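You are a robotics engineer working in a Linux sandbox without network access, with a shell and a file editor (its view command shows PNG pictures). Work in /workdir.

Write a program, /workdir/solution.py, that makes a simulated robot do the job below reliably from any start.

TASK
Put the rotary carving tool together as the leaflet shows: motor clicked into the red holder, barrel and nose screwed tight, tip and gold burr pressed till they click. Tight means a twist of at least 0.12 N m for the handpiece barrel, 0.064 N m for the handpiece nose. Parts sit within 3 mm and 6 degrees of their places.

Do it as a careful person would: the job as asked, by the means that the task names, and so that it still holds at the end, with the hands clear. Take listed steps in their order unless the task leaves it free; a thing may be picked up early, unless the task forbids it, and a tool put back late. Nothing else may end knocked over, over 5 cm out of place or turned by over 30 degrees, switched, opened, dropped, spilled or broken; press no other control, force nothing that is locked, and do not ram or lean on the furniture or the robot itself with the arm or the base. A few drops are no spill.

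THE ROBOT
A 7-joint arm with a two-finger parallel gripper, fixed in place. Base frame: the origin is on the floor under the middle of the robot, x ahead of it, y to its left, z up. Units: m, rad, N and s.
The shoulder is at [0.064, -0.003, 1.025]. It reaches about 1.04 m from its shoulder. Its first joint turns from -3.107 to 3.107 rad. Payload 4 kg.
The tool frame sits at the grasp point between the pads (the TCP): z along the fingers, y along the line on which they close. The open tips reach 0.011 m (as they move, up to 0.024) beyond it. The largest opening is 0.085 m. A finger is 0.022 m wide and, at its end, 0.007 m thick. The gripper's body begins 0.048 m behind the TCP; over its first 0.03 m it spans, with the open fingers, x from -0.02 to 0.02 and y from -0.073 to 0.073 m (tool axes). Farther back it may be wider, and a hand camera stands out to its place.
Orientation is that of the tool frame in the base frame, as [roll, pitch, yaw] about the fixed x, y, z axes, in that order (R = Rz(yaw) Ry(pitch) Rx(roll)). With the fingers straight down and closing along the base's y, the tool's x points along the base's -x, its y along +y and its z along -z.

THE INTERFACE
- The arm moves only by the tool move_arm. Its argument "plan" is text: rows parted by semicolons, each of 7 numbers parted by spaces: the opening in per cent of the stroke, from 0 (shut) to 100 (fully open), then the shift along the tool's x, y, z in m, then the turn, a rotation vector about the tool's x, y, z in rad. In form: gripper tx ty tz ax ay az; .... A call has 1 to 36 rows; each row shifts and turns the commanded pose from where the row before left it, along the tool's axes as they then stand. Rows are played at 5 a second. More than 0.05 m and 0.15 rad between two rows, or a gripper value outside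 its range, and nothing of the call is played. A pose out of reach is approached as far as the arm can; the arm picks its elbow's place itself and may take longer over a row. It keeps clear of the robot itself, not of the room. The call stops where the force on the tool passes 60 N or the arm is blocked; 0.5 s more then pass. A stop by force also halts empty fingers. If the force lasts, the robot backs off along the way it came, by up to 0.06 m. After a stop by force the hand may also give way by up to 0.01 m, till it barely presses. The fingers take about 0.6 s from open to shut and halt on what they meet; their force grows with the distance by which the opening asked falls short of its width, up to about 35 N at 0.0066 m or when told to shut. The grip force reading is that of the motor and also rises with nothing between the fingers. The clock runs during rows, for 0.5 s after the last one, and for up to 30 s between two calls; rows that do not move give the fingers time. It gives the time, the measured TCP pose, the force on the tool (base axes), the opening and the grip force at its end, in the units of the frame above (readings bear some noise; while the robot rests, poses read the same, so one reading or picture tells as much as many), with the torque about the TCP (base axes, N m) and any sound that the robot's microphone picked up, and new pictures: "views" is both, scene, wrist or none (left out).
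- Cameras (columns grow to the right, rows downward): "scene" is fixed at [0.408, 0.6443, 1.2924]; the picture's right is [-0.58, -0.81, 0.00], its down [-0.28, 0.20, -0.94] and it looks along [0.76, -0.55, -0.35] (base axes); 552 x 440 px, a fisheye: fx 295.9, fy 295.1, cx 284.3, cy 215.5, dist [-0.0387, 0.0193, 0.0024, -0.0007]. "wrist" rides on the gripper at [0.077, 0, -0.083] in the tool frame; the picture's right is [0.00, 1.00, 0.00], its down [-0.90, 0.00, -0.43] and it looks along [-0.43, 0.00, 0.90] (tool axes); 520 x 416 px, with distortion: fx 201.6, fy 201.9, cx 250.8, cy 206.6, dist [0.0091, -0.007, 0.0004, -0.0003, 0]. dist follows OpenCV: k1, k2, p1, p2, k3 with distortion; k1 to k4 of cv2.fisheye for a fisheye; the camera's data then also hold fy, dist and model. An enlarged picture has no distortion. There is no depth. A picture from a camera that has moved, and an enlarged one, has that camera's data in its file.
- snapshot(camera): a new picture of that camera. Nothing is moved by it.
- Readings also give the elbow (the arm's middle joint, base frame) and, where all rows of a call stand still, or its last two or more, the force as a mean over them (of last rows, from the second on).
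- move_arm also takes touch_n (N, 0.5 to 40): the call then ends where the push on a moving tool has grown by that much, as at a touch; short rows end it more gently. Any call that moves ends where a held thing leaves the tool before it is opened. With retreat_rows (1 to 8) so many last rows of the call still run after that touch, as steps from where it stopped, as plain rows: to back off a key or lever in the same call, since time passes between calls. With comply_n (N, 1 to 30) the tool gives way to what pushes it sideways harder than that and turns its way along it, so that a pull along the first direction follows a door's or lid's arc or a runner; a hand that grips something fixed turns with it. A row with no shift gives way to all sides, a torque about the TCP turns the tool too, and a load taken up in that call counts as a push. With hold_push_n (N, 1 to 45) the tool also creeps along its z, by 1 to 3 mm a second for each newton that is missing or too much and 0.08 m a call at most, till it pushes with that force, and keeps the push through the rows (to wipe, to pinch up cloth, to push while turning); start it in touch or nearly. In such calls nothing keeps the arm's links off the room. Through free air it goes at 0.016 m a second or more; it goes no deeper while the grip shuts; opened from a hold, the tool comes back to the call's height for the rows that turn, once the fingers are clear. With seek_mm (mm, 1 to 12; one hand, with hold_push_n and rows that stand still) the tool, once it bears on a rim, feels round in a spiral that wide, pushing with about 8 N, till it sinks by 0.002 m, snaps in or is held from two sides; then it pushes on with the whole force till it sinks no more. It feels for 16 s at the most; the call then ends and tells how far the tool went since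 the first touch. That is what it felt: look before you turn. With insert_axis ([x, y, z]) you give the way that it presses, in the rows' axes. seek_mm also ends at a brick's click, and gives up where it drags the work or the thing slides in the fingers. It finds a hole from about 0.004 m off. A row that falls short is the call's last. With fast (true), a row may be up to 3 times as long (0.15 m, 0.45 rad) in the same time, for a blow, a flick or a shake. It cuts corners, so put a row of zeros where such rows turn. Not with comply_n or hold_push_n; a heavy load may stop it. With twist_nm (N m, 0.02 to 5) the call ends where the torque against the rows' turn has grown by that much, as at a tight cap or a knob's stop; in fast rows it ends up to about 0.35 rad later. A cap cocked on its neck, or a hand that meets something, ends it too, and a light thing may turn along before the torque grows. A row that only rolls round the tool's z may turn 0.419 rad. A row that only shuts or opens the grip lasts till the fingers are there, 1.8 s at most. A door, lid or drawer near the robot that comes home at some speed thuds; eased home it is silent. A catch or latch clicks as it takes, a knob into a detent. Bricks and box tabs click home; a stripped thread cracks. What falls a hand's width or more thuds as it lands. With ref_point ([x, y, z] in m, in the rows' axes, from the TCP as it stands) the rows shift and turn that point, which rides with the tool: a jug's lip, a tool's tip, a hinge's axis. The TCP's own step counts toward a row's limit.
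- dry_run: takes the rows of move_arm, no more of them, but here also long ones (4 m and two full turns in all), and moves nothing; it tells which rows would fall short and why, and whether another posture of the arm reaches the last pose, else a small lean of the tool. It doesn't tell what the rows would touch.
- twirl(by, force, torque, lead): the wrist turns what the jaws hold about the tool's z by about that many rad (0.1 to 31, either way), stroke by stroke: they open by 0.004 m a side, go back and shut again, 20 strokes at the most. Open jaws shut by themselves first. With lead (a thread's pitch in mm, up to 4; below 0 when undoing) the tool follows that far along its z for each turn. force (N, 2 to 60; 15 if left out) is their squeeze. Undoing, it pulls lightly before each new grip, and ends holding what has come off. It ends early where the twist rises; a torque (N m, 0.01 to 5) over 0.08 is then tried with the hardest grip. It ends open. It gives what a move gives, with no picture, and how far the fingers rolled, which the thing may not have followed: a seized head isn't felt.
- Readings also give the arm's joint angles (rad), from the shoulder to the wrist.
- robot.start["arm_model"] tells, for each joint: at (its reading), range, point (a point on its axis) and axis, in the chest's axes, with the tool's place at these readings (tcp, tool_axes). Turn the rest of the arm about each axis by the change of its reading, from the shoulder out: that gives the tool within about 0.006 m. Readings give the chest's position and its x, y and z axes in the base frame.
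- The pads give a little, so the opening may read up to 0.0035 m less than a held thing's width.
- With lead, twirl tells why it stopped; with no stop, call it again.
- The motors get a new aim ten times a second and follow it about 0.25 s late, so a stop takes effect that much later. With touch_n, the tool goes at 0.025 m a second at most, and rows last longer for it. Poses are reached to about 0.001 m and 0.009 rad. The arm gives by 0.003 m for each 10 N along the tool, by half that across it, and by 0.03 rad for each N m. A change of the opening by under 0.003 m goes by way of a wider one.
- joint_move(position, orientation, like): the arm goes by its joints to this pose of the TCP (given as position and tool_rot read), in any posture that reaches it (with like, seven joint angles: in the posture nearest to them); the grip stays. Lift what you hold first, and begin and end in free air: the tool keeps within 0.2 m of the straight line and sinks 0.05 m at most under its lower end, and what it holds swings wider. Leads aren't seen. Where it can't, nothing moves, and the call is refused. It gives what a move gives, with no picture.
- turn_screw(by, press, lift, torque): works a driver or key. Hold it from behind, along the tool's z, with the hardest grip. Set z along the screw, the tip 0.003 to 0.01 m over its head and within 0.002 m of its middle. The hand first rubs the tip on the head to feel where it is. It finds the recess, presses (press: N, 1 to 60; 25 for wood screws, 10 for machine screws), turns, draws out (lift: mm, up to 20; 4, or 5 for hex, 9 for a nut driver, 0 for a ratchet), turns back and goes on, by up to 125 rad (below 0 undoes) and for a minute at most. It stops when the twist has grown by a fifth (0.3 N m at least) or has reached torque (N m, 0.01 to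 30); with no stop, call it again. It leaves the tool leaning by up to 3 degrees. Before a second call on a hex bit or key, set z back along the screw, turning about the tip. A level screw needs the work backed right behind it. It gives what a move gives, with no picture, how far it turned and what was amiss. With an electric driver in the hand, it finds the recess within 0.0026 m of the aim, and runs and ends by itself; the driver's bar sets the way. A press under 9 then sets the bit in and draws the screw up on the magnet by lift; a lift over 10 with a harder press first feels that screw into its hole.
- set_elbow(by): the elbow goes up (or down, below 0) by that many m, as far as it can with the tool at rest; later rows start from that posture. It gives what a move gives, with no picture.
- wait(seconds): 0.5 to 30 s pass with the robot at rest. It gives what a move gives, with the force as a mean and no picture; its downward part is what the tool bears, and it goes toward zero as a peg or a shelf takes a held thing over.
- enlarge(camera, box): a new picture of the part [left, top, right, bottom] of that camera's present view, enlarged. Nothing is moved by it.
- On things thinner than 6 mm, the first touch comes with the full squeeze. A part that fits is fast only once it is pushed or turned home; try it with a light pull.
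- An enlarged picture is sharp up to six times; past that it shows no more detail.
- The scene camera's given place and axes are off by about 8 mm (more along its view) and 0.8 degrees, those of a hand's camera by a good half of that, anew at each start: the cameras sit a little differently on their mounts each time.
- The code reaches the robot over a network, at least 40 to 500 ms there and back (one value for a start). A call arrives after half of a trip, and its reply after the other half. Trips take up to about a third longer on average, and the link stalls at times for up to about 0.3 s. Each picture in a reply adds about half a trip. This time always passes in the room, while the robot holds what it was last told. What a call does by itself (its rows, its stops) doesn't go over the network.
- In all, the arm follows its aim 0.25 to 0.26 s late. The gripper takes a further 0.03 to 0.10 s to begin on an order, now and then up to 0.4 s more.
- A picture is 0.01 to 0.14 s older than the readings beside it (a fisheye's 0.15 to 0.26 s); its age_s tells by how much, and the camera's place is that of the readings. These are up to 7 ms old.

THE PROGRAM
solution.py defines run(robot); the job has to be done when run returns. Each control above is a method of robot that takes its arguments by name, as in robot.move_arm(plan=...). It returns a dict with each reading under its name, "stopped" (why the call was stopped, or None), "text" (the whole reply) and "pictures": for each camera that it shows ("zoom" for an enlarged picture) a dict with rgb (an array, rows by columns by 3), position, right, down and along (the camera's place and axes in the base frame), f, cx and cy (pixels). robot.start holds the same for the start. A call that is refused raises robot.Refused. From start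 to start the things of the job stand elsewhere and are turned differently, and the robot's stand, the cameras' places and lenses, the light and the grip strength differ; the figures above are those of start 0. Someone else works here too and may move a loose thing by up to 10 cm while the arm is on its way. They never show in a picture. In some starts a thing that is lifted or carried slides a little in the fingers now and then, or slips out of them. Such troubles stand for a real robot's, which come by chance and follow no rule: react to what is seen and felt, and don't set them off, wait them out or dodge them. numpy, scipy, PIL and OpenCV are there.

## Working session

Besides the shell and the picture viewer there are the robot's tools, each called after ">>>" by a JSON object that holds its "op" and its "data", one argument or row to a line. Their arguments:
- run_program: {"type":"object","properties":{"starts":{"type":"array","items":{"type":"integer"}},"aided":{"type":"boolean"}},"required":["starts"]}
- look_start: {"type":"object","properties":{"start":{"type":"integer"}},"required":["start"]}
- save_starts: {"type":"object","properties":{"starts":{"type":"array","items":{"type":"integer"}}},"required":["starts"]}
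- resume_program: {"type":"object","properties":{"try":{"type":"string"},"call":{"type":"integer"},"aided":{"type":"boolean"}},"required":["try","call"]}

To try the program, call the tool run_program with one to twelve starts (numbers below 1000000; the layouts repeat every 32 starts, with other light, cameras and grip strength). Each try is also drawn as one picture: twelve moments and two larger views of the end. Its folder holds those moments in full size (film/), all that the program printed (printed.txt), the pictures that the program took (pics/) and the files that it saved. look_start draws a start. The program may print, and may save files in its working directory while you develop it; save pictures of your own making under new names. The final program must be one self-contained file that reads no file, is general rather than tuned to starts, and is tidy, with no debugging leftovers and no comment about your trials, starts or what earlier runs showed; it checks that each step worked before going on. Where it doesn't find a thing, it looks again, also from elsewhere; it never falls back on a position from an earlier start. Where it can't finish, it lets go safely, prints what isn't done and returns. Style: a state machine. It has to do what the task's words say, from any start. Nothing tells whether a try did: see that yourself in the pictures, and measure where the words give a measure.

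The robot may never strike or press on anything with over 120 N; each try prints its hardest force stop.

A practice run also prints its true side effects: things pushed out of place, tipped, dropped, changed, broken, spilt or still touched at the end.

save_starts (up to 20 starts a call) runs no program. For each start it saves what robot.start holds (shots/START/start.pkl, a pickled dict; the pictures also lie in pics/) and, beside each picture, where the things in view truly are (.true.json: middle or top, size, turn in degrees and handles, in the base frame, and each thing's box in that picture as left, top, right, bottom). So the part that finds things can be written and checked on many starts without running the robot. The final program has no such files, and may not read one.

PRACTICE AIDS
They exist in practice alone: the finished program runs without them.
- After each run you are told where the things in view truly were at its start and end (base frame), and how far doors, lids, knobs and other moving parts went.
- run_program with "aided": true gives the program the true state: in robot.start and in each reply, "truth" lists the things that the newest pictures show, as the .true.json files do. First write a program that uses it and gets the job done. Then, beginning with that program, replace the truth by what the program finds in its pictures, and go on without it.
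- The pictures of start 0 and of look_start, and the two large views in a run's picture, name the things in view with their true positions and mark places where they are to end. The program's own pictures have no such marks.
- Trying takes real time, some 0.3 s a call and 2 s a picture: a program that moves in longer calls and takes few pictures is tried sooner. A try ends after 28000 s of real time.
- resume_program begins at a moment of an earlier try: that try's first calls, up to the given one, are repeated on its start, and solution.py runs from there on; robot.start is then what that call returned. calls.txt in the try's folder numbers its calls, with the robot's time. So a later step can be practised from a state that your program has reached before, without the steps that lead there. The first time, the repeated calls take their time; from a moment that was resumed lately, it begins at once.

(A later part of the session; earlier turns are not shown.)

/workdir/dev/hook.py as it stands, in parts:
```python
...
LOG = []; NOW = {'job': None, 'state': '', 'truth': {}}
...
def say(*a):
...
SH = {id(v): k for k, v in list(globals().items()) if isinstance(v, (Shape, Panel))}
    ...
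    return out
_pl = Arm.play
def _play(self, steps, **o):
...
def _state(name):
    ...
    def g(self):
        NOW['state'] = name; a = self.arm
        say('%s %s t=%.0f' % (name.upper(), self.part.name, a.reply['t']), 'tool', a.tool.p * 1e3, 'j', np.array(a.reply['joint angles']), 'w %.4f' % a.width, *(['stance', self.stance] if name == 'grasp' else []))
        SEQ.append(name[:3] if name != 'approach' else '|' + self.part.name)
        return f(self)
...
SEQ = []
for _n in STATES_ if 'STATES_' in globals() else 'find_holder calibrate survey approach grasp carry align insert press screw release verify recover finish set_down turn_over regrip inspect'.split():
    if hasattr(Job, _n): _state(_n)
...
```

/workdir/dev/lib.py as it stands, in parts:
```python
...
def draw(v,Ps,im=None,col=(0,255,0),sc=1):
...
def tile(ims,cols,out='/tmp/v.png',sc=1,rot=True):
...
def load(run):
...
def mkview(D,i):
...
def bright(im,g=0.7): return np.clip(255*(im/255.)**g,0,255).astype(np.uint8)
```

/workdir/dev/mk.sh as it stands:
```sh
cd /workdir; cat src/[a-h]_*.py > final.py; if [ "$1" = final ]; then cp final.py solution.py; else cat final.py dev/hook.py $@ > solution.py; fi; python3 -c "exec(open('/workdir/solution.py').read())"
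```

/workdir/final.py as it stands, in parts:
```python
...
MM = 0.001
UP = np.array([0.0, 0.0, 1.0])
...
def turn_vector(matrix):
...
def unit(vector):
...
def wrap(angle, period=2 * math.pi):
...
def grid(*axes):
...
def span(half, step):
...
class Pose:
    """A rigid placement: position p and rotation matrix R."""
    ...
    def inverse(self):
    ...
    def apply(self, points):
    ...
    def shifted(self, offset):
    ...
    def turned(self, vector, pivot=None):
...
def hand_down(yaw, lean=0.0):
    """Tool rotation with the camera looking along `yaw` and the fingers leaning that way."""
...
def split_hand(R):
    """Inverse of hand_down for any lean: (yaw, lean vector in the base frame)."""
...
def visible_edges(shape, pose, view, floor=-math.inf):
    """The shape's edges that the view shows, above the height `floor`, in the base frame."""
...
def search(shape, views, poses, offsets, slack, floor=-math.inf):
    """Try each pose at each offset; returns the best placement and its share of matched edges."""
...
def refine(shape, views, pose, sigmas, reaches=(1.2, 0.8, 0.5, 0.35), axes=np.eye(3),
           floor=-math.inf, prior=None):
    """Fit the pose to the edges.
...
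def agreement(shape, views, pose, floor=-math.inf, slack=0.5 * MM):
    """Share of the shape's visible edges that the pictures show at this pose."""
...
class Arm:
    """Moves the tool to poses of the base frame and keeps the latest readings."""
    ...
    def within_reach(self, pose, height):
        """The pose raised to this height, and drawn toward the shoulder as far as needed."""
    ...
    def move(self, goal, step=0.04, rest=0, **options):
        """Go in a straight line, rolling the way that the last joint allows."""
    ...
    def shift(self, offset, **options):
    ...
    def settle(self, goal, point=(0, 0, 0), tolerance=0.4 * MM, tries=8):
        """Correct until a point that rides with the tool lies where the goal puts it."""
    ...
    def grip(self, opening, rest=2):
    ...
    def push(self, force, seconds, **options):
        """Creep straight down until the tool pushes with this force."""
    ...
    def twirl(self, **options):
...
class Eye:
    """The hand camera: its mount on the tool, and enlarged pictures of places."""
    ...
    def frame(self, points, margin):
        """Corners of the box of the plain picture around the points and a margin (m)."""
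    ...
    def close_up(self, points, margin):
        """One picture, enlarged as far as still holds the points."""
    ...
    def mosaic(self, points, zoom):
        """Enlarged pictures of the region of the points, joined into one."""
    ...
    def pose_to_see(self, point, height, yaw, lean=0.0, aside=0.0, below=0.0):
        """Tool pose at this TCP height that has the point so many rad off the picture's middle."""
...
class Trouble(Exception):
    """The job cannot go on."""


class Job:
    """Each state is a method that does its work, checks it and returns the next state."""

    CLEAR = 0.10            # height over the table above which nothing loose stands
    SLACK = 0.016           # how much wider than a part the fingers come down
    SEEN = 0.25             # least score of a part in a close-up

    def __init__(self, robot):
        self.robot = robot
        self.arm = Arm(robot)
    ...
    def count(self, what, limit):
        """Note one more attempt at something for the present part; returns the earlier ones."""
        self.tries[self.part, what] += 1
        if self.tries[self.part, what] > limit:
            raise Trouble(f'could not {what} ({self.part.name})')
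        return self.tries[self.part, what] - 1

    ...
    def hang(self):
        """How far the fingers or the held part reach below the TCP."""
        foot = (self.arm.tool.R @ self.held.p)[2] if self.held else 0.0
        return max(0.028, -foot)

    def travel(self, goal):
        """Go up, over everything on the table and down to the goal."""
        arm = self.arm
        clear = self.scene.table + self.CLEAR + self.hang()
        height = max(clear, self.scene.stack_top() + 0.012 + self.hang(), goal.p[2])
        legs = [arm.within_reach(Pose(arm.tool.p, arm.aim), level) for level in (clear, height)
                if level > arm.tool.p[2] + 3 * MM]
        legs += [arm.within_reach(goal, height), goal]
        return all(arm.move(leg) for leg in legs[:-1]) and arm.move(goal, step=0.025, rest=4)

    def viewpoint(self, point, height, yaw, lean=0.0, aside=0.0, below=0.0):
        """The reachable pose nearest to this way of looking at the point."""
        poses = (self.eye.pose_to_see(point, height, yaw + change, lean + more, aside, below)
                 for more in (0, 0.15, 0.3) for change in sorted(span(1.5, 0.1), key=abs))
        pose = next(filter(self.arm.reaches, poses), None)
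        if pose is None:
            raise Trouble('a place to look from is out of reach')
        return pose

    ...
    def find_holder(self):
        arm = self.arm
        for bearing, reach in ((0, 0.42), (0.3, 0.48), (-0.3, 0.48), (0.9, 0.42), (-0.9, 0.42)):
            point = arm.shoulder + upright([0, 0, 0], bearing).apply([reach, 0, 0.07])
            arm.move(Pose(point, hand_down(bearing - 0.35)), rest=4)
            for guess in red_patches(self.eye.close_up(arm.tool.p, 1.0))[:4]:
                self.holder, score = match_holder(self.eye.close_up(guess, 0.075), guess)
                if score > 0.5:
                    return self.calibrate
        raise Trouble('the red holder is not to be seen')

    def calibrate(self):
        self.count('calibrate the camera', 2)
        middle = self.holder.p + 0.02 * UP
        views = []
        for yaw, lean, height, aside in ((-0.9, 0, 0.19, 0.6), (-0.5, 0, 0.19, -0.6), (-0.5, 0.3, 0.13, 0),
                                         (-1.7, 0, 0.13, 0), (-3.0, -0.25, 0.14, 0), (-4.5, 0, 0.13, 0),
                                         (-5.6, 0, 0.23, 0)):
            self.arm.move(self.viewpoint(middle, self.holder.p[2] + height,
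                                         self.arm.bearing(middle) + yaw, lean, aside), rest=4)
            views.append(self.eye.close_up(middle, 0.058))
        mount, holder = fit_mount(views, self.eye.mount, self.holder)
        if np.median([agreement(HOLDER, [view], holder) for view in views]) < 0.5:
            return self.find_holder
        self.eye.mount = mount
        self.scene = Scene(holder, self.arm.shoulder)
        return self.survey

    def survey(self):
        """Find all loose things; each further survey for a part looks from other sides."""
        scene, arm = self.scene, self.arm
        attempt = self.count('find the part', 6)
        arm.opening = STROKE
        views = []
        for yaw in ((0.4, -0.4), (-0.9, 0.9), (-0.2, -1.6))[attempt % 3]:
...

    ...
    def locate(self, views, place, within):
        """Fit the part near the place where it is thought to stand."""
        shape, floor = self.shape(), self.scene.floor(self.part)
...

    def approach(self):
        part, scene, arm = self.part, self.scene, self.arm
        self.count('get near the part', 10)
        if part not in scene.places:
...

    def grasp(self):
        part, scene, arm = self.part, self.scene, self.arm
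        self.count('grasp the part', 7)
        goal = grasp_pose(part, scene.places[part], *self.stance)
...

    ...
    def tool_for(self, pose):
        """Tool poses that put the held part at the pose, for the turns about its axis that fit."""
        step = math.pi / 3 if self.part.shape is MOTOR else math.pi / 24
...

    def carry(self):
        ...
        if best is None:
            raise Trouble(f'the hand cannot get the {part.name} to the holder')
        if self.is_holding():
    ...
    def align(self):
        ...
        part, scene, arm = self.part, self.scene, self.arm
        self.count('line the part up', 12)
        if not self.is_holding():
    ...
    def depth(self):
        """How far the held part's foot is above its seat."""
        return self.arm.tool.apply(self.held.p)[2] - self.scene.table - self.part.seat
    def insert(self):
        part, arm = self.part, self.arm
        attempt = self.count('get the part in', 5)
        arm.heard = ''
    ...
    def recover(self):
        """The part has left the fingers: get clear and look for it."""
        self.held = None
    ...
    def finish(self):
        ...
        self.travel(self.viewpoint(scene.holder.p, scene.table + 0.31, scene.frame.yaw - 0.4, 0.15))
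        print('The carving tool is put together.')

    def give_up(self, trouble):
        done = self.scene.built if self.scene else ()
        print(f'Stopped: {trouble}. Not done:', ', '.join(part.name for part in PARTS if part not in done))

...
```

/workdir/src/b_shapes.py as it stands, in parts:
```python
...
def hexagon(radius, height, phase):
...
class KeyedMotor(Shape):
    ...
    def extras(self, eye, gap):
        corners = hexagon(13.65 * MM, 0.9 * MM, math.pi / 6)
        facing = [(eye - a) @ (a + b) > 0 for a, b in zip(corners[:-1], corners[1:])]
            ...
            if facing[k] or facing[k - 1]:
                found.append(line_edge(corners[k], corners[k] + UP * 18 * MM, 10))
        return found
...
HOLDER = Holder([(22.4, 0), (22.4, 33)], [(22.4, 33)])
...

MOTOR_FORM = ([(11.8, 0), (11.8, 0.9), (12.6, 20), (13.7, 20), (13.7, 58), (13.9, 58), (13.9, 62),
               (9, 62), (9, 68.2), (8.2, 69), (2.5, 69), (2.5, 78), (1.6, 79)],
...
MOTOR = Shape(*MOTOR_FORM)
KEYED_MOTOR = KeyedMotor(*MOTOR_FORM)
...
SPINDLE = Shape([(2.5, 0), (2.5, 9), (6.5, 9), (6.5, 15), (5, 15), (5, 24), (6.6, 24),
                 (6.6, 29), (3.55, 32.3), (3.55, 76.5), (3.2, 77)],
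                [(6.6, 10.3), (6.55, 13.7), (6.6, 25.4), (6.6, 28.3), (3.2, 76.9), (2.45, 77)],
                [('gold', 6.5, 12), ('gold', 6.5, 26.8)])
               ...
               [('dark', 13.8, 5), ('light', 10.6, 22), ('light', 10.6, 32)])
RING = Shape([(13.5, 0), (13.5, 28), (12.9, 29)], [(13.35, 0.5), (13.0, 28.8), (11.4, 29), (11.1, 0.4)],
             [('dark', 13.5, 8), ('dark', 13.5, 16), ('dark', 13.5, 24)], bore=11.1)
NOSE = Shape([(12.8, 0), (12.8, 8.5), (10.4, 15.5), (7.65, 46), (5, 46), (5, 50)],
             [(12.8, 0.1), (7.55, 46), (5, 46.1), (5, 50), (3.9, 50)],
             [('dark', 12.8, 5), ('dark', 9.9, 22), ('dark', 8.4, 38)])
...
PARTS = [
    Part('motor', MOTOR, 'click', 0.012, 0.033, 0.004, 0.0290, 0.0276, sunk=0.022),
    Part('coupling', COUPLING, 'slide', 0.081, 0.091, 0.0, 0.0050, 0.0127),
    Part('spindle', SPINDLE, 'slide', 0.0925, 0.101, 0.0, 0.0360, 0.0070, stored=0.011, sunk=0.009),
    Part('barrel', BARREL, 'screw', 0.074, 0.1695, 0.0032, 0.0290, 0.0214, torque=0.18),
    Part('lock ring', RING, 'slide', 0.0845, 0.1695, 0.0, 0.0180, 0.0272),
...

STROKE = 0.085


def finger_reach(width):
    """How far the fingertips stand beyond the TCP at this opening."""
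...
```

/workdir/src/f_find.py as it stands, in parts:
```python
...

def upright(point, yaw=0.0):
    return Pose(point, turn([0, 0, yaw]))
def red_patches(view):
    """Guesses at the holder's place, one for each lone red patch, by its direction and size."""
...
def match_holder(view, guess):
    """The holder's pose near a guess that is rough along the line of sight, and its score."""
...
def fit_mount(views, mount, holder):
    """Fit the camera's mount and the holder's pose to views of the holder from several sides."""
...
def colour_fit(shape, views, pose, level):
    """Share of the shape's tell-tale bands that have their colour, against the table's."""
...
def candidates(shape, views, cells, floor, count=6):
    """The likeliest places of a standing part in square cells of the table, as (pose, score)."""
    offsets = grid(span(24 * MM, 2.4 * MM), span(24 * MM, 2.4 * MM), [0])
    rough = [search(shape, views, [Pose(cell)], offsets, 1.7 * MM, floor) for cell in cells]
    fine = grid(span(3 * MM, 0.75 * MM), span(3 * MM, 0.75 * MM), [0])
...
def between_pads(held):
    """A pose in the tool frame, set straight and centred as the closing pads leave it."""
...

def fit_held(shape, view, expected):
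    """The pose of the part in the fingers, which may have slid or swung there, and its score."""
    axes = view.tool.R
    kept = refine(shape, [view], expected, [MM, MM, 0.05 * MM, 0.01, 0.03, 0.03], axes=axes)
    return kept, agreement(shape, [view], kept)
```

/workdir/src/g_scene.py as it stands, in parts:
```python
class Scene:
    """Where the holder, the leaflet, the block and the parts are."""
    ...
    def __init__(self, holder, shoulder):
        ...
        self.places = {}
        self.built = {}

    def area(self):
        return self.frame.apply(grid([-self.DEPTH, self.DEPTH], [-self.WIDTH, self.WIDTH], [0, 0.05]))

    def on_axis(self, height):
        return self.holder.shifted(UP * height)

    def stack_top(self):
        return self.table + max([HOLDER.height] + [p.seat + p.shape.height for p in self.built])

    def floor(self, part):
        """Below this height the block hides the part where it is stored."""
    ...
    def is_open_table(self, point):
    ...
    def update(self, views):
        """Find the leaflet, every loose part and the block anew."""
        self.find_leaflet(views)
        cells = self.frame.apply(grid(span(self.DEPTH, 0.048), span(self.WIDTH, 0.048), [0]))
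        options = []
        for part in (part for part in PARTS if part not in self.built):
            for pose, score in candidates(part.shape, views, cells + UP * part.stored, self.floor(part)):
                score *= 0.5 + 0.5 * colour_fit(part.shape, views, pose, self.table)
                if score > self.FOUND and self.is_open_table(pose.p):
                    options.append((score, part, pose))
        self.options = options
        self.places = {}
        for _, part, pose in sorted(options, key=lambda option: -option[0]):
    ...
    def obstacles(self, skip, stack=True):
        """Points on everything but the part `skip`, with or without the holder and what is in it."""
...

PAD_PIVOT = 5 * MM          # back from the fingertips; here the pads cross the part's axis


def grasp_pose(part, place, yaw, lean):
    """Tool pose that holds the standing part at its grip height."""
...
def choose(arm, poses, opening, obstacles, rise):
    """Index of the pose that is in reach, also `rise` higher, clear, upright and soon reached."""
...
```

```bash
cd /workdir && python3 - <<'EOF'
s=open('src/b_shapes.py').read()
s=s.replace("hexagon(13.65 * MM, 0.9 * MM,","hexagon(13.72 * MM, 1.8 * MM,").replace("corners[k] + UP * 18 * MM","corners[k] + UP * 17 * MM")
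s=s.replace("[(11.8, 0), (11.8, 0.9), (12.6, 20), (13.7, 20),","[(11.8, 0), (11.8, 1.4), (12.6, 20), (13.7, 20),")
s=s.replace("[(13.35, 0.5), (13.0, 28.8), (11.4, 29), (11.1, 0.4)]","[(13.45, 0.7), (12.95, 28.9), (11.4, 29), (11.05, 0.35)]").replace("bore=11.1","bore=11.05")
s=s.replace("(7.55, 46), (5, 46.1), (5, 50)","(7.55, 46), (5, 50)")
open('src/b_shapes.py','w').write(s)
s=open('src/f_find.py').read()
s=s.replace('''    offsets = grid(span(24 * MM, 2.4 * MM), span(24 * MM, 2.4 * MM), [0])
    rough = [search(shape, views, [Pose(cell)], offsets, 1.7 * MM, floor) for cell in cells]''','''    offsets = grid(span(CELL / 2, 2.4 * MM), span(CELL / 2, 2.4 * MM), [0])
    rough = [search(shape, views, [cell], offsets @ cell.R.T, 1.7 * MM, floor) for cell in cells]''')
s=s.replace('''def upright(point''','''CELL = 0.048                # side of the squares in which the table is searched


def upright(point''')
open('src/f_find.py','w').write(s)
s=open('src/g_scene.py').read()
s=s.replace('''        cells = self.frame.apply(grid(span(self.DEPTH, 0.048), span(self.WIDTH, 0.048), [0]))
''','')
s=s.replace('''            for pose, score in candidates(part.shape, views, cells + UP * part.stored, self.floor(part)):''','''            cells = [self.frame * Pose(middle)
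                     for middle in grid(span(self.DEPTH, CELL), span(self.WIDTH, CELL), [part.stored])]
            for pose, score in candidates(part.shape, views, cells, self.floor(part)):''')
open('src/g_scene.py','w').write(s)
EOF
cat > dev/t13.py <<'EOF'
exec(open('/workdir/dev/lib.py').read())
DD=[(r,load(r)) for r in sys.argv[1:]]
TRUE = dict(zip([p.name for p in PARTS], ['handpiece motor', 'drive coupling', 'collet spindle', 'handpiece barrel', 'ribbed lock ring', 'handpiece nose', 'nose tip', 'gold ball burr']))
np.set_printoptions(precision=2)
for part in PARTS:
    out=[]; sh=KEYED_MOTOR if part.shape is MOTOR else part.shape
    for r,D in DD:
        L=D['log']; table=D['holder'][0][2]
        al=[i for i,e in enumerate(L) if e['part']==part.name and e['state']=='align']
        if not al: continue
        i=al[0]; v=mkview(D,i); g=mkview(D,i-1); n,p,R,fl=L[i-1]['fits'][-1]
        q0=Pose(p,R); t=0.03 if part.stored else 0
        q1=refine(sh,[mkview(D,i-2),g],q0,[2*MM,2*MM,0,t,t,.05],floor=fl)
        qf=refine(sh,[g],q1,[2*MM,2*MM,2*MM,.01,.03,.05],floor=fl,axes=g.tool.R)
        exp=v.tool*Pose(*L[i]['held'])*q0.inverse()*q1
        q=refine(sh,[v],exp,[2*MM,2*MM,2*MM,.01,.03,.03],axes=v.tool.R)
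        tr=L[i]['truth'][TRUE[part.name]]
        out.append([*((qf.p-q1.p)@g.tool.R*1e3),*((q.p-exp.p)@v.tool.R*1e3),*(turn_vector(q.R@exp.R.T)@v.tool.R*57.3),agreement(sh,[v],q),wrap(math.degrees(q.yaw)-tr['yaw']-2,60) if sh is KEYED_MOTOR else 0, wrap(math.degrees(q1.yaw)-L[i-1]['truth'][TRUE[part.name]]['yaw']-2,60) if sh is KEYED_MOTOR else 0])
    out=np.array(out); print(part.name)
    if part.name in ('motor','tip','gold burr'): print(out)
    else: print(np.median(out,0),'\n',out.std(0))
EOF
python3 dev/t13.py 019_start0 020_start{1,2,3,4,5,6,14,17}
```

```text
motor
[[-0.   -0.15  0.02 -0.08  0.28  0.12  0.02  0.23 -0.01  0.55  0.43 -0.06]
 [ 0.1  -0.06 -0.04 -0.47  0.44 -0.3   0.01  0.41 -0.15  0.55  0.   -0.85]
 [-0.04 -0.1   0.41  0.1  -0.14  0.37  0.38  0.34 -0.32  0.58 -0.57 -0.95]
 [ 0.28 -0.01 -0.14  0.84  0.02 -0.34  0.12  0.46  0.65  0.59 -1.12  0.08]
 [ 0.02 -0.11 -0.02  0.17  0.16  0.08  0.11  0.4   0.59  0.6  -0.26 -0.18]
 [ 0.12  0.09  0.21  0.1   0.31 -0.04 -0.18  0.39 -0.63  0.58 -1.19 -1.53]
 [ 0.12 -0.07  0.12  0.37 -0.23 -0.07  0.21  0.32 -0.18  0.59 -0.97 -1.14]
 [-0.05  0.11  0.61 -0.09  0.08  0.31 -0.1   0.39 -1.17  0.56 -1.28 -2.7 ]
 [ 0.16  0.23 -0.06  1.34  0.36  0.41 -0.21  1.05  4.01  0.26  0.54 -0.75]]
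coupling
[ 0.13 -0.   -0.12 -0.03  0.13 -0.17  0.13  0.21 -0.    0.58  0.    0.  ] 
 [0.24 0.03 0.34 0.36 0.1  0.65 0.13 0.93 0.01 0.03 0.   0.  ]
spindle
[ 0.05  0.04  0.04 -0.11  0.08  0.48  0.13  0.27 -0.01  0.56  0.    0.  ] 
 [0.15 0.05 0.24 0.26 0.12 0.57 0.07 0.49 0.06 0.03 0.   0.  ]
barrel
[-0.09  0.01  0.13  0.05  0.19 -0.1   0.15 -0.02  0.01  0.5   0.    0.  ] 
 [0.15 0.04 0.27 0.19 0.21 0.29 0.31 0.09 0.09 0.02 0.   0.  ]
lock ring
[ 0.23  0.05 -0.19 -0.15  0.23 -0.03 -0.08  0.1   0.    0.52  0.    0.  ] 
 [0.25 0.09 0.25 0.14 0.17 0.23 0.31 0.14 0.03 0.03 0.   0.  ]
nose
[ 0.04  0.   -0.05 -0.16  0.25  0.02 -0.    0.05  0.    0.56  0.    0.  ] 
 [0.15 0.07 0.25 0.28 0.15 0.28 0.35 0.19 0.01 0.06 0.   0.  ]
tip
[[-0.25  0.01  0.4  -0.12  0.3  -0.58  0.16  0.64  0.22  0.63  0.    0.  ]
 [ 0.03  0.05 -0.02  0.29  0.39 -0.83  0.53  0.44 -0.8   0.63  0.    0.  ]
 [-1.01 -0.03  1.2  -0.02  0.15 -1.12 -0.05  0.4   0.    0.62  0.    0.  ]
 [ 0.39  0.01 -0.55  0.71  0.12 -1.8  -0.05  0.64  0.    0.62  0.    0.  ]
 [ 0.31  0.03 -0.42  0.2   0.15 -0.54 -0.04  0.52 -0.    0.63  0.    0.  ]
 [-0.02 -0.   -0.03  0.58  0.34 -0.41  0.67  0.66  0.44  0.61  0.    0.  ]
 [ 0.62 -0.03 -0.7   0.76  0.05 -0.37  0.37  0.36 -0.    0.63  0.    0.  ]
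 [-0.6  -0.02  0.83 -0.12  0.3   0.35  0.27  0.87  0.18  0.64  0.    0.  ]]
gold burr
[[ 0.66 -0.07 -0.85 -0.63  0.18  0.03  0.26 -0.27 -0.02  0.59  0.    0.  ]
 [ 0.23  0.03 -0.81 -0.78 -0.76  0.84  1.4   0.18 -0.    0.59  0.    0.  ]
 [-0.62  0.01  0.71 -1.79  0.8   1.77 -0.69 -0.66  0.79  0.54  0.    0.  ]
 [-0.18  0.09  0.62 -1.69 -0.39  1.08  0.55 -0.66 -0.06  0.66  0.    0.  ]
 [-0.01  0.01  0.01 -1.31  0.34  0.6  -0.05 -1.17  0.01  0.5   0.    0.  ]
 [ 0.64  0.01 -0.8  -0.55  0.59  0.45 -0.36 -0.17  0.01  0.57  0.    0.  ]
 [ 0.18 -0.02 -0.27 -0.04  0.35  0.84 -0.26  0.37  0.02  0.54  0.    0.  ]
 [ 0.43  0.04  0.09 -0.07 -0.49  0.41  0.91  0.45  1.25  0.51  0.    0.  ]]
```

```bash
cd /workdir && python3 - <<'EOF'
s=open('src/f_find.py').read()
a=s.index('def fit_held')
s=s[:a]+'''def fit_held(shape, view, expected):
    """The pose of the part in the fingers, which may have slid or swung there, and its score."""
    axes = view.tool.R
    pivot = view.tool.apply(UP * (finger_reach(view.width) - PAD_PIVOT))
    guesses = [expected.turned(axes[:, 1] * angle, pivot) for angle in span(0.32, 0.04)]
    offsets = grid(span(7 * MM, 0.7 * MM), [0], np.arange(-5 * MM, 0.02, 0.7 * MM)) @ axes.T
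    slid, _ = search(shape, [view], guesses, offsets, 0.6 * MM)
    slid = refine(shape, [view], slid, [MM, MM, MM, 0.01, 0.03, 0.03], axes=axes)
    kept = refine(shape, [view], expected, [MM, MM, 0.05 * MM, 0.01, 0.03, 0.03], axes=axes)
    slid_score, kept_score = (agreement(shape, [view], pose) for pose in (slid, kept))
    same = np.linalg.norm(slid.p - kept.p) < 1.2 * MM or slid_score < kept_score + 0.03
    return (kept, kept_score) if same else (slid, slid_score)


def fit_on_stack(part, view, seat):
    """The part's pose on the axis of its seat, at whatever height it rests, and its score."""
    floor = seat.p[2] + part.sunk
    heights = np.arange(-3 * MM, part.entry - part.seat + 3 * MM, 0.4 * MM)
    offsets = grid(span(0.4 * MM, 0.4 * MM), span(0.4 * MM, 0.4 * MM), heights)
    pose, _ = search(part.shape, [view], [seat], offsets, 0.5 * MM, floor)
    centred = seat.shifted(UP * (pose.p[2] - seat.p[2]))
    sideways = np.cross(UP, unit((view.camera.p - seat.p) * [1, 1, 0]))
    pose = refine(part.shape, [view], pose, [0.03 * MM, MM, 2 * MM, 0.01, 0.003, 0], (0.8, 0.5, 0.35),
                  np.stack([np.cross(sideways, UP), sideways, UP], 1), floor, centred)
    return pose, agreement(part.shape, [view], pose, floor)
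'''
open('src/f_find.py','w').write(s)

s=open('src/g_scene.py').read()
s=s.replace('''PAD_PIVOT = 5 * MM          # back from the fingertips; here the pads cross the part's axis


''','')
s=s.replace('''        self.built = {}

''','''        self.built = {}
        self.doubts = []        # (part, point) where a close look did not show the part

    def lift(self, height):
        """Correct the height of everything."""
        self.table += height
        for pose in (self.holder, self.frame, self.leaflet, self.block, *self.places.values()):
            if pose:
                pose.p[2] += height

''',1)
s=s.replace('''                if score > self.FOUND and self.is_open_table(pose.p):
''','''                if score > self.FOUND and self.is_open_table(pose.p):
                    score *= 0.6 ** sum(other is part and np.linalg.norm(point - pose.p) < 0.015
                                        for other, point in self.doubts)
''')
open('src/g_scene.py','w').write(s)
s=open('src/b_shapes.py').read()
s=s.replace('''STROKE = 0.085
''','''STROKE = 0.085
PAD_PIVOT = 5 * MM          # back from the fingertips; here the pads cross the part's axis
''')
open('src/b_shapes.py','w').write(s)
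EOF
cat > src/h_job.py <<'EOF'


# ---------------------------------------------------------------- the state machine

class Trouble(Exception):
    """The job cannot go on."""


class Job:
    """Each state is a method that does its work, checks it and returns the next state."""

    CLEAR = 0.10            # height over the table above which nothing loose stands
    SLACK = 0.016           # how much wider than a part the fingers come down
    SEEN = 0.27             # least score of a part in a close-up
    HOME = 1.5 * MM         # a part this near to its seat is home

    def __init__(self, robot):
        self.robot = robot
        self.arm = Arm(robot)
        self.eye = Eye(robot, self.arm)
        self.holder = None
        self.scene = None
        self.touched = False    # whether the height of the scene has been felt
        self.part = PARTS[0]
        self.stance = None      # yaw and lean of the planned grasp
        self.views = []         # close-ups of the part where it stands
        self.held = None        # the part's pose in the tool frame
        self.origin = None      # where the held part stood
        self.fast = False       # whether the part has clicked or come tight
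        self.tries = collections.Counter()

    def run(self):
        state = self.find_holder
        try:
            while state:
                state = state()
        except (Trouble, self.robot.Refused) as trouble:
            self.give_up(trouble)

    def count(self, what, limit):
        """Note one more attempt at something for the present part; returns the earlier ones."""
        self.tries[self.part, what] += 1
        if self.tries[self.part, what] > limit:
            raise Trouble(f'could not {what} ({self.part.name})')
        return self.tries[self.part, what] - 1

    # -- moving about

    def hang(self):
        """How far the fingers or the held part reach below the TCP."""
        foot = (self.arm.tool.R @ self.held.p)[2] if self.held else 0.0
        return max(0.028, -foot)

    def travel(self, goal):
        """Go up, over everything on the table and down to the goal."""
        arm = self.arm
        clear = self.scene.table + self.CLEAR + self.hang()
        height = max(clear, self.scene.stack_top() + 0.012 + self.hang(), goal.p[2])
        legs = [arm.within_reach(Pose(arm.tool.p, arm.aim), level) for level in (clear, height)
                if level > arm.tool.p[2] + 3 * MM]
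        legs.append(arm.within_reach(goal, height))
        return all(arm.move(leg) for leg in legs) and arm.move(goal, step=0.025, rest=4)

    def viewpoint(self, point, height, yaw, lean=0.0, aside=0.0, below=0.0):
        """The reachable pose nearest to this way of looking at the point."""
        poses = (self.eye.pose_to_see(point, height, yaw + change, lean + more, aside, below)
                 for more in (0, 0.15, 0.3) for change in sorted(span(1.5, 0.1), key=abs))
        pose = next(filter(self.arm.reaches, poses), None)
        if pose is None:
            raise Trouble('a place to look from is out of reach')
        return pose

    # -- the part at hand

    def shape(self):
        return KEYED_MOTOR if self.part.shape is MOTOR else self.part.shape

    def look_at(self, pose, margin):
        shape = self.part.shape
        return self.eye.close_up(pose.apply([UP * 0, UP * shape.height]), shape.radius + margin)

    def locate(self, views, place, within):
        """Fit the part near the place where it is thought to stand."""
        shape, floor = self.shape(), self.scene.floor(self.part)
        yaws = span(math.pi / 6, 0.04) if shape is KEYED_MOTOR else [0]
        offsets = grid(span(within, 0.6 * MM), span(within, 0.6 * MM), [0])
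        pose, _ = search(shape, views, [place.turned(UP * yaw) for yaw in yaws], offsets, 0.6 * MM, floor)
        tilt = 0.03 if self.part.stored else 0
        pose = refine(shape, views, pose, [2 * MM, 2 * MM, 0, tilt, tilt, 0.05], floor=floor)
        return pose, agreement(shape, views, pose, floor)

    def is_holding(self):
        return -3.8 * MM < self.arm.width - self.part.width < 2 * MM

    def tool_for(self, pose):
        """Tool poses that put the held part at the pose, for the turns about its axis that fit."""
        step = math.pi / 3 if self.part.shape is MOTOR else math.pi / 24
        return [pose.turned(UP * yaw) * self.held.inverse() for yaw in np.arange(0, 2 * math.pi - 0.01, step)]

    def nearest_tool_for(self, pose):
        return min(self.tool_for(pose), key=lambda tool: np.linalg.norm(turn_vector(tool.R @ self.arm.aim.T)))

    def depth(self):
        """How far the held part's foot is above its seat."""
        return self.arm.tool.apply(self.held.p)[2] - self.scene.table - self.part.seat

    def lower(self, force):
        """Push the held part down till it rests; tells whether that is on its seat or thread."""
        for _ in range(6):
            before = self.depth()
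            self.arm.push(force, 1.2 + (before - self.part.play) / 0.016)
            if self.depth() < self.part.play + 0.7 * MM or before - self.depth() < MM:
                break
        return self.depth() < self.part.play + self.HOME

    def let_go(self, opening):
        self.arm.push(1, 1.2)
        self.arm.grip(opening)
        self.held = None

    # -- states: getting to know the scene

    def find_holder(self):
        arm = self.arm
        for bearing, reach in ((0, 0.42), (0.3, 0.48), (-0.3, 0.48), (0.9, 0.42), (-0.9, 0.42)):
            point = arm.shoulder + upright([0, 0, 0], bearing).apply([reach, 0, 0.07])
            arm.move(Pose(point, hand_down(bearing - 0.35)), rest=4)
            for guess in red_patches(self.eye.close_up(arm.tool.p, 1.0))[:4]:
                self.holder, score = match_holder(self.eye.close_up(guess, 0.075), guess)
                if score > 0.5:
                    return self.calibrate
        raise Trouble('the red holder is not to be seen')

    def calibrate(self):
        """Find the camera's true mount from looks at the holder from all round."""
        self.count('calibrate the camera', 2)
        middle = self.holder.p + 0.02 * UP
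        views = []
        for yaw, lean, height, aside in ((-0.9, 0, 0.19, 0.6), (-0.5, 0, 0.19, -0.6), (-0.5, 0.3, 0.13, 0),
                                         (-1.7, 0, 0.13, 0), (-3.0, -0.25, 0.14, 0), (-4.5, 0, 0.13, 0),
                                         (-5.6, 0, 0.23, 0)):
            self.arm.move(self.viewpoint(middle, self.holder.p[2] + height,
                                         self.arm.bearing(middle) + yaw, lean, aside), rest=4)
            views.append(self.eye.close_up(middle, 0.058))
        mount, holder = fit_mount(views, self.eye.mount, self.holder)
        if np.median([agreement(HOLDER, [view], holder) for view in views]) < 0.5:
            return self.find_holder
        self.eye.mount = mount
        self.scene = Scene(holder, self.arm.shoulder)
        return self.survey

    def survey(self):
        """Find all loose things; each further survey for a part looks from other sides."""
        scene, arm = self.scene, self.arm
        attempt = self.count('find the part', 8)
        arm.opening = STROKE
        views = []
        for yaw in ((0.4, -0.4), (-0.9, 0.9), (-0.2, -1.6))[attempt % 3]:
            self.travel(self.viewpoint(scene.holder.p, scene.table + 0.31, scene.frame.yaw + yaw, 0.15, 0, 0.35))
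            views.append(self.eye.mosaic(scene.area(), 2.8))
        scene.update(views)
        if self.part not in scene.places:
            return self.survey
        return self.approach if self.touched else self.touch

    def touch(self):
        """Feel the holder's top, since pictures leave the camera's height a little open."""
        scene, arm = self.scene, self.arm
        self.touched = True
        arm.opening = 0.029
        top = scene.on_axis(HOLDER.height).p
        poses = [Pose(top + UP * (finger_reach(arm.opening) + 8 * MM), hand_down(yaw))
                 for yaw in np.arange(0, 2 * math.pi, 0.13)]
        best = choose(arm, poses, arm.opening, scene.obstacles(None, stack=False), 0.06)
        if best is not None and self.travel(poses[best]):
            arm.push(4, 2.4)
            error = arm.tool.p[2] - finger_reach(arm.width) - top[2]
            if arm.force[2] > 1.5 and abs(error) < 3 * MM:
                scene.lift(error)
                self.eye.mount = self.eye.mount.shifted(-UP * error)
        return self.approach

    # -- states: fetching a part

    def approach(self):
        """Hover over the part in a stance that is clear of the rest, and look closely."""
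        part, scene, arm = self.part, self.scene, self.arm
        self.count('get near the part', 10)
        if part not in scene.places:
            return self.survey
        place, opening = scene.places[part], part.width + self.SLACK
        stances = grid(np.arange(0, 2 * math.pi, 0.13), span(0.48, 0.08))
        poses = [grasp_pose(part, place, *stance) for stance in stances]
        rise = max(0.0, scene.table + self.CLEAR - place.p[2])
        best = choose(arm, poses, opening, scene.obstacles(part), rise)
        if best is None:
            return self.survey
        self.stance = stances[best]
        arm.opening = max(opening, arm.opening) if arm.tool.p[2] < scene.stack_top() + 0.03 else opening
        if not self.travel(poses[best].shifted(UP * max(rise - part.grip, part.shape.height - part.grip + 0.015))):
            return self.survey
        self.views = [self.look_at(place, 0.022)]
        scene.places[part], score = self.locate(self.views, place, 0.009)
        if score < self.SEEN or colour_fit(part.shape, self.views, scene.places[part], scene.table) < 0.4:
            scene.doubts.append((part, place.p))
            return self.survey
        return self.grasp

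    def grasp(self):
        part, scene, arm = self.part, self.scene, self.arm
        self.count('grasp the part', 7)
        goal = grasp_pose(part, scene.places[part], *self.stance)
        arm.opening = part.width + self.SLACK
        arm.move(goal.shifted(UP * (arm.tool.p[2] - goal.p[2])))
        if not arm.move(goal.shifted(UP * 3 * MM), step=0.005, rest=3, touch_n=4):
            return self.survey
        view = self.look_at(scene.places[part], 0.008)
        place, _ = self.locate(self.views + [view], scene.places[part], 1.2 * MM)
        if agreement(part.shape, [view], place, scene.floor(part)) < self.SEEN:
            return self.survey
        arm.settle(grasp_pose(part, place, *self.stance), tolerance=0.6 * MM)
        arm.grip(0.0)
        if not self.is_holding():
            arm.grip(part.width + self.SLACK)
            return self.survey
        self.held = between_pads(arm.tool.inverse() * place)
        self.origin = scene.places.pop(part)
        return self.carry

    def carry(self):
        part, scene, arm = self.part, self.scene, self.arm
        self.count('carry the part', 8)
        arm.shift(UP * 0.025, step=0.006)
        poses = self.tool_for(scene.on_axis(part.seat))
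        rise = part.entry - part.seat + 0.012
        best = choose(arm, poses, part.width + self.SLACK, scene.obstacles(part, stack=False), rise)
        if best is None:
            raise Trouble(f'the hand cannot get the {part.name} to the holder')
        arrived = self.is_holding() and self.travel(poses[best].shifted(UP * rise))
        if not self.is_holding():
            return self.recover
        return self.align if arrived else self.carry

    # -- states: fitting a part

    def align(self):
        """Measure how the part sits in the fingers and bring it into line with its seat."""
        part, scene, arm = self.part, self.scene, self.arm
        attempt = self.count('line the part up', 12)
        expected = arm.tool * self.held
        pose, score = fit_held(self.shape(), self.look_at(expected, 0.014), expected)
        if not self.is_holding():
            return self.recover
        if score < self.SEEN:
            arm.shift(UP * 0.01, rest=3)
            return self.put_back if attempt % 3 == 2 else self.align
        self.held = arm.tool.inverse() * pose
        arm.settle(self.nearest_tool_for(scene.on_axis(part.entry + 3 * MM)), self.held.p)
        return self.insert if self.is_holding() else self.recover

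    def insert(self):
        part, arm = self.part, self.arm
        attempt = self.count('get the part in', 6)
        arm.heard = ''
        home = self.lower(6)
        if not home and attempt >= 1 and self.is_holding():
            arm.push(10, 1.0, seek_mm=3)
            home = self.lower(10)
        if not self.is_holding():
            return self.recover
        if not home:
            arm.shift(UP * (part.entry - part.seat + 0.008 - self.depth()), step=0.006, rest=3)
            return self.align
        self.fast = part.fastening == 'slide'
        return {'click': self.press, 'screw': self.screw, 'slide': self.release}[part.fastening]

    def press(self):
        for force in (18, 26, 34):
            if 'snap' not in self.arm.heard:
                self.arm.push(force, 1.6)
        self.fast = 'snap' in self.arm.heard
        return self.release

    def screw(self):
        part, scene, arm = self.part, self.scene, self.arm
        self.let_go(part.width + 0.008)
        place = scene.on_axis(part.seat + part.play)
        arm.settle(grasp_pose(part, place, split_hand(arm.aim)[0], 0.0))
        for _ in range(4):
            arm.twirl(by=25, force=20, torque=part.torque, lead=1.0)
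            if arm.stopped:
                break
        self.fast = 'rose to the torque' in (arm.stopped or '')
        return self.release

    def release(self):
        if self.held:
            self.let_go(self.part.width + self.SLACK)
        self.arm.opening = 0.06
        self.arm.shift(UP * 0.012, step=0.004, rest=4)
        return self.verify

    def verify(self):
        """Look whether the part is home; if it is on the stack but not fast, take hold of it again."""
        part, scene, arm = self.part, self.scene, self.arm
        self.count('get the part home', 6)
        seat = scene.on_axis(part.seat)
        pose, score = fit_on_stack(part, self.look_at(seat, 0.012), seat)
        if score < self.SEEN:
            return self.survey
        if not self.fast or pose.p[2] - seat.p[2] > self.HOME:
            arm.opening = part.width + self.SLACK
            arm.settle(grasp_pose(part, pose, split_hand(arm.aim)[0], 0.0))
            arm.grip(0.0)
            self.held = between_pads(arm.tool.inverse() * pose)
            return self.insert
        scene.built[part] = seat
        if part is PARTS[-1]:
            return self.finish
        self.part = PARTS[len(scene.built)]
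        return self.approach

    # -- states: troubles and the end

    def recover(self):
        """The part has left the fingers: get clear and look for it."""
        self.held = None
        self.arm.grip(self.part.width + self.SLACK)
        return self.survey

    def put_back(self):
        """Set the held part down where it stood and let go of it."""
        part, arm = self.part, self.arm
        goal = self.nearest_tool_for(self.origin)
        self.travel(goal.shifted(UP * 0.03))
        arm.settle(goal.shifted(UP * 0.025), self.held.p)
        arm.push(3, 3.0)
        self.let_go(part.width + self.SLACK)
        self.scene.places[part] = self.origin
        return self.approach

    def withdraw(self):
        scene = self.scene
        self.travel(self.viewpoint(scene.holder.p, scene.table + 0.31, scene.frame.yaw - 0.4, 0.15))

    def finish(self):
        self.withdraw()
        print('The carving tool is put together.')

    def give_up(self, trouble):
        done = self.scene.built if self.scene else ()
        print(f'Stopped: {trouble}. Not done:', ', '.join(part.name for part in PARTS if part not in done))
        try:
            if self.held:
                self.put_back()
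            if self.scene:
                self.withdraw()
        except (Trouble, self.robot.Refused) as further:
            print(f'The hand could not get clear: {further}')


def run(robot):
    Job(robot).run()
EOF
python3 - <<'EOF'
s=open('/workdir/dev/hook.py').read()
s=s.replace("'find_holder calibrate survey approach","'find_holder calibrate touch put_back survey approach")
s=s.replace("'j', np.array(a.reply['joint angles']), 'w %.4f' % a.width,","'j', np.array(a.reply['joint angles']), 'elb %.2f' % a.reply['elbow'][2], 'w %.4f' % a.width, 'table %.4f' % (self.scene.table if self.scene else 0),")
s=s.replace("_pl = Arm.play",'''_fh = fit_held
def fit_held(shape, view, expected):
    pose, score = _fh(shape, view, expected); j = NOW['job']; t = NOW['truth'].get(TRUE[j.part.name])
    LOG[view.id]['fits'].append((SH.get(id(shape)), pose.p, pose.R, -math.inf))
    d = (pose.p - expected.p) @ view.tool.R * 1e3; r = turn_vector(pose.R @ expected.R.T) @ view.tool.R * 57.3
    say('      HELD', j.part.name, 'moved', d, 'turned', r, 'score %.2f' % score, *(['true slide', (t['centre'] - expected.apply(UP * shape.height / 2)) @ view.tool.R * 1e3, 'tilt', t['tilt']] if t else []))
    if np.linalg.norm(d) > 1.5: SEQ.append('SLID%.1f' % np.linalg.norm(d))
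    return pose, score
_fs = fit_on_stack
def fit_on_stack(part, view, seat):
    pose, score = _fs(part, view, seat)
    say('      STACK', part.name, (pose.p - seat.p) * 1e3, 'score %.2f' % score, 'fast', NOW['job'].fast)
    return pose, score
_pl = Arm.play''')
open('/workdir/dev/hook.py','w').write(s)
EOF
cat > dev/t14.py <<'EOF'
exec(open('/workdir/dev/lib.py').read())
DD=[(r,load(r)) for r in sys.argv[1:]]
np.set_printoptions(precision=2)
for part in PARTS:
    out=[]; sh=KEYED_MOTOR if part.shape is MOTOR else part.shape; o2=[]
    for r,D in DD:
        L=D['log']; H=Pose(*D['holder'])
        al=[i for i,e in enumerate(L) if e['part']==part.name and e['state']=='verify']
        if not al: continue
        v=mkview(D,al[-1]); seat=H.shifted(UP*part.seat); q,s=fit_on_stack(part,v,seat); out.append([(q.p-seat.p)[2]*1e3,s])
        i=[i for i,e in enumerate(L) if e['part']==part.name and e['state']=='align'][0]; v=mkview(D,i); exp=v.tool*Pose(*L[i]['held'])
        q,s=fit_held(sh,v,exp); o2.append([(q.p-exp.p)[2]*1e3,s])
    print(part.name); print(np.array(out).T); print(np.array(o2).T)
EOF
time python3 dev/t14.py 019_start0 020_start{1,2,3,4,5,6,14,17}
```

```text
motor
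[[-0.    0.54  0.1   0.5   0.24  0.42  0.78 -0.03  0.42]
 [ 0.62  0.63  0.61  0.61  0.61  0.63  0.63  0.63  0.6 ]]
[[-0.01  0.02 -0.01  0.02 -0.01  0.    0.01 -0.01 -2.87]
 [ 0.54  0.55  0.58  0.61  0.6   0.58  0.59  0.54  0.53]]
coupling
[[0.05 0.46 0.31 0.67 0.66 0.15 0.06 0.6  0.84]
 [0.66 0.64 0.65 0.63 0.65 0.66 0.67 0.62 0.64]]
[[ 0.01  0.01 -0.    0.01  0.01  0.01  0.   -0.   -0.  ]
 [ 0.57  0.54  0.58  0.6   0.55  0.59  0.59  0.51  0.6 ]]
spindle
[[-0.3   0.76 -0.2   0.27 -0.25 -0.09 -0.51  0.6   0.07]
 [ 0.61  0.65  0.65  0.63  0.62  0.57  0.61  0.56  0.64]]
[[-0.   -0.   -7.39  0.   -0.   -0.   -0.   -0.01 -0.01]
 [ 0.56  0.6   0.59  0.58  0.56  0.57  0.53  0.48  0.61]]
barrel
[[-0.03  1.18  0.58  0.38  0.83  1.01  0.47  1.4   0.56]
 [ 0.46  0.44  0.45  0.48  0.46  0.43  0.43  0.42  0.46]]
[[ 0.    0.01 -0.    0.01  0.    0.01 -0.01 -0.03 -0.01]
 [ 0.54  0.52  0.49  0.52  0.49  0.49  0.46  0.48  0.53]]
lock ring
[[ 0.4   1.1   0.21  1.15  0.62  0.1  -0.02  0.07]
 [ 0.37  0.36  0.37  0.39  0.4   0.37  0.34  0.37]]
[[-0.    0.   -0.01  0.01  0.01  0.01  0.    0.01]
 [ 0.47  0.47  0.56  0.53  0.55  0.5   0.53  0.52]]
nose
[[0.03 0.48 0.56 0.45 0.62 0.6  0.66 0.3 ]
 [0.54 0.56 0.56 0.56 0.56 0.56 0.56 0.57]]
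[[ 0.02  0.   -0.01  0.01  0.02 -0.01  0.02 -0.  ]
 [ 0.56  0.38  0.56  0.59  0.56  0.55  0.55  0.57]]
tip
[[0.56 1.2  0.64 0.49 0.66 0.83 0.82 0.27]
 [0.64 0.69 0.64 0.7  0.67 0.68 0.69 0.68]]
[[-0.06  0.1   0.04  0.03  0.03  0.04  0.02 -0.01]
 [ 0.63  0.63  0.62  0.62  0.63  0.61  0.63  0.64]]
gold burr
[[ 0.8  -0.14 -0.16  0.11  0.2   0.57  0.43  0.6 ]
 [ 0.54  0.54  0.53  0.57  0.53  0.56  0.52  0.52]]
[[ 0.    0.    0.04  0.01  0.   -0.   -0.   -0.01]
 [ 0.58  0.59  0.53  0.66  0.49  0.57  0.55  0.51]]
real	0m47.649s
user	0m47.065s
sys	0m0.975s
```

```bash
cd /workdir && grep -A8 -E "^(ALIGN|INSERT) spindle" runs/020_start2/log.txt | cut -c1-220 | head -24; grep -h "^      fit.*true err" runs/020_start*/log.txt | awk '{print}' | grep -c . ; python3 - <<'EOF'
exec(open('/workdir/dev/lib.py').read())
D=load('020_start2'); L=D['log']
i=[i for i,e in enumerate(L) if e['part']=='spindle' and e['state']=='align'][0]; v=mkview(D,i); exp=v.tool*Pose(*L[i]['held'])
q,s=fit_held(SPINDLE,v,exp); print(q.apply(UP*.0385),exp.apply(UP*.0385),L[i]['truth']['collet spindle']['centre'],s,agreement(SPINDLE,[v],exp))
tile([bright(v.rgb),draw(v,visible_edges(SPINDLE,q,v)[0],bright(v.rgb)),draw(v,visible_edges(SPINDLE,exp,v)[0],bright(v.rgb))],3)
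EOF
```

```text
ALIGN spindle t=184 tool [629.8 -69.4 909.9] j [ 0.43  1.05  1.36  1.24 -1.02  1.57 -2.55] w 0.0072
      fit 21 SPINDLE moved(tool) [0.24 0.14 0.  ] tilt [ 0.22 -0.29] rel holder [  0.06   0.78 108.9 ] score 0.52 | true err [ 0.19 -0.27  1.21] tilt 0 dyaw 6.1
INSERT spindle t=186 tool [629.5 -70.5 905.5] j [ 0.43  1.06  1.36  1.25 -1.02  1.56 -2.54] w 0.0072
      play 9 {'hold_push_n': 6} went [  0.3   0.  -12.2] F [-0.7   0.37  2.61] w 0.0072 foot [ 0.08 -0.2  -0.2 ]  
RELEASE spindle t=188 tool [629.8 -70.5 893.3] j [ 0.43  1.07  1.35  1.27 -1.03  1.53 -2.53] w 0.0072
      play 6 {'hold_push_n': 1} went [-0.1  0.   0.1] F [-0.15  0.42  1.45] w 0.0072 foot [-0.04 -0.32 -0.1 ]  
VERIFY spindle t=194 tool [629.6 -70.3 905.3] j [ 0.43  1.05  1.35  1.26 -1.02  1.54 -2.54] w 0.0601
      fit 22 SPINDLE moved(tool) [ 0.53  0.05 -0.79] tilt [0.01 0.06] rel holder [-0.52  0.13 93.28] score 0.62 | true err [-0.53  0.32  1.6 ] tilt 0 dyaw 21.0
APPROACH barrel t=194 tool [629.6 -70.3 905.3] j [ 0.43  1.05  1.35  1.26 -1.02  1.54 -2.54] w 0.0601
      fit 23 BARREL moved(tool) [ 0.07 -0.18 -0.  ] tilt [-0.  0.] rel holder [ 42.45 173.64  -0.  ] score 0.50 | true err [ 0.42 -0.22  0.81] tilt 0 dyaw -2.8
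GRASP barrel t=201 tool [672.7 102.6 864.7] j [ 0.62  1.17  1.32  1.07 -1.1   1.56 -2.92] w 0.0380 stance [6.11 0.  ]
258
[ 0.635 -0.07   0.881] [ 0.63  -0.069  0.888] [0.63, -0.069, 0.887] 0.593163081577846 0.5444927215576172
```

View /tmp/v.png

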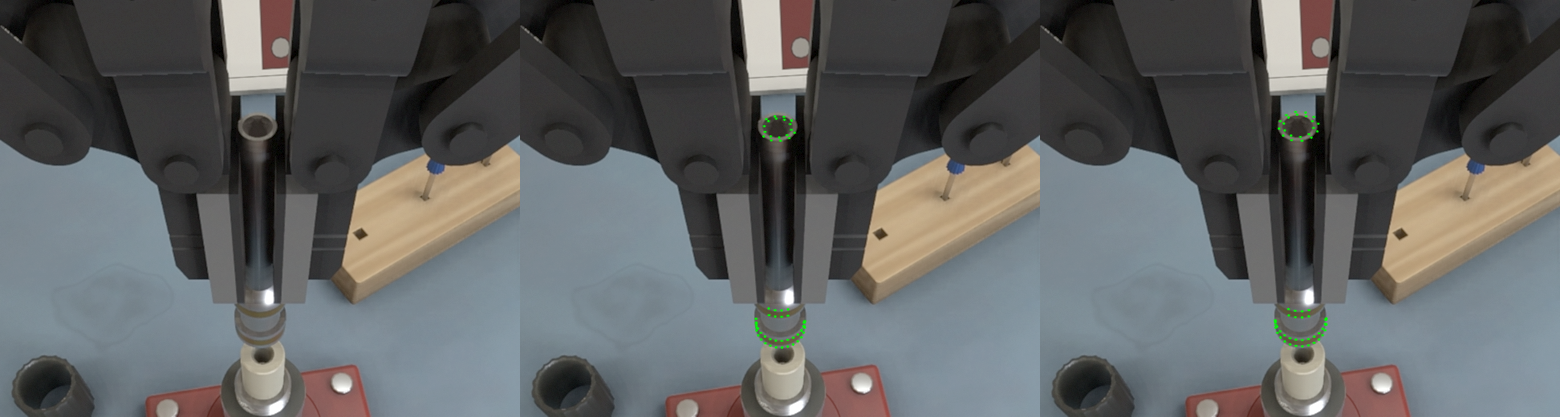

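```bash
cd /workdir && python3 - <<'EOF'
s=open('src/f_find.py').read()
a=s.index('def fit_held'); b=s.index('def fit_on_stack')
s=s[:a]+'''def fit_held(shape, views, expected):
    """The pose of the part in the fingers, which may have slid or swung there, and its score.

    Pictures tell little about depth, so a movement is believed only if it fits clearly better.
    """
    tool = views[0].tool
    pivot = tool.apply(UP * (finger_reach(views[0].width) - PAD_PIVOT))
    best = refine(shape, views, expected, [MM, MM, 0.05 * MM, 0.01, 0.03, 0.03], axes=tool.R)
    best_score = agreement(shape, views, best)
    for across, swung, gain in ((0, 0, 0.04), (7 * MM, 0.32, 0.10)):
        guesses = [expected.turned(tool.R[:, 1] * angle, pivot) for angle in span(swung, 0.04)]
        offsets = grid(span(across, 0.7 * MM), span(0.5 * MM, 0.5 * MM), np.arange(-5 * MM, 0.02, 0.7 * MM))
        pose, _ = search(shape, views, guesses, offsets @ tool.R.T, 0.6 * MM)
        pose = refine(shape, views, pose, [0.1 * MM + across, MM, MM, 0.01, 0.03, 0.03], axes=tool.R)
        score = agreement(shape, views, pose)
        if score > best_score + gain:
            best, best_score = pose, score
        if best_score > 0.5:
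            break
    return best, best_score


'''+s[b:]
open('src/f_find.py','w').write(s)
s=open('src/h_job.py').read()
s=s.replace('''        pose, score = fit_held(self.shape(), self.look_at(expected, 0.014), expected)
''','''        pose, score = fit_held(self.shape(), self.look_at_ends(expected), expected)
''')
s=s.replace('''    def locate(self''','''    def look_at_ends(self, pose):
        """A close-up of each end of a long part, or one of a short part."""
        shape = self.part.shape
        if shape.height < 0.04:
            return [self.look_at(pose, 0.012)]
        return [self.eye.close_up(pose.apply([UP * low, UP * (low + 0.015)]), shape.radius + 0.008)
                for low in (0.0, shape.height - 0.015)]

    def locate(self''')
s=s.replace("    HOME = 1.5 * MM         # a part this near to its seat is home","    HOME = 2 * MM           # a part this near to its seat is home")
open('src/h_job.py','w').write(s)
s=open('dev/hook.py').read()
s=s.replace('''def fit_held(shape, view, expected):
    pose, score = _fh(shape, view, expected); j''','''def fit_held(shape, views, expected):
    pose, score = _fh(shape, views, expected); view = views[-1]; j''')
s=s.replace("say('      HELD', j.part.name,","say('      HELD', view.id, j.part.name,")
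open('dev/hook.py','w').write(s)
EOF
sh dev/mk.sh && echo built
```

```text
built
```

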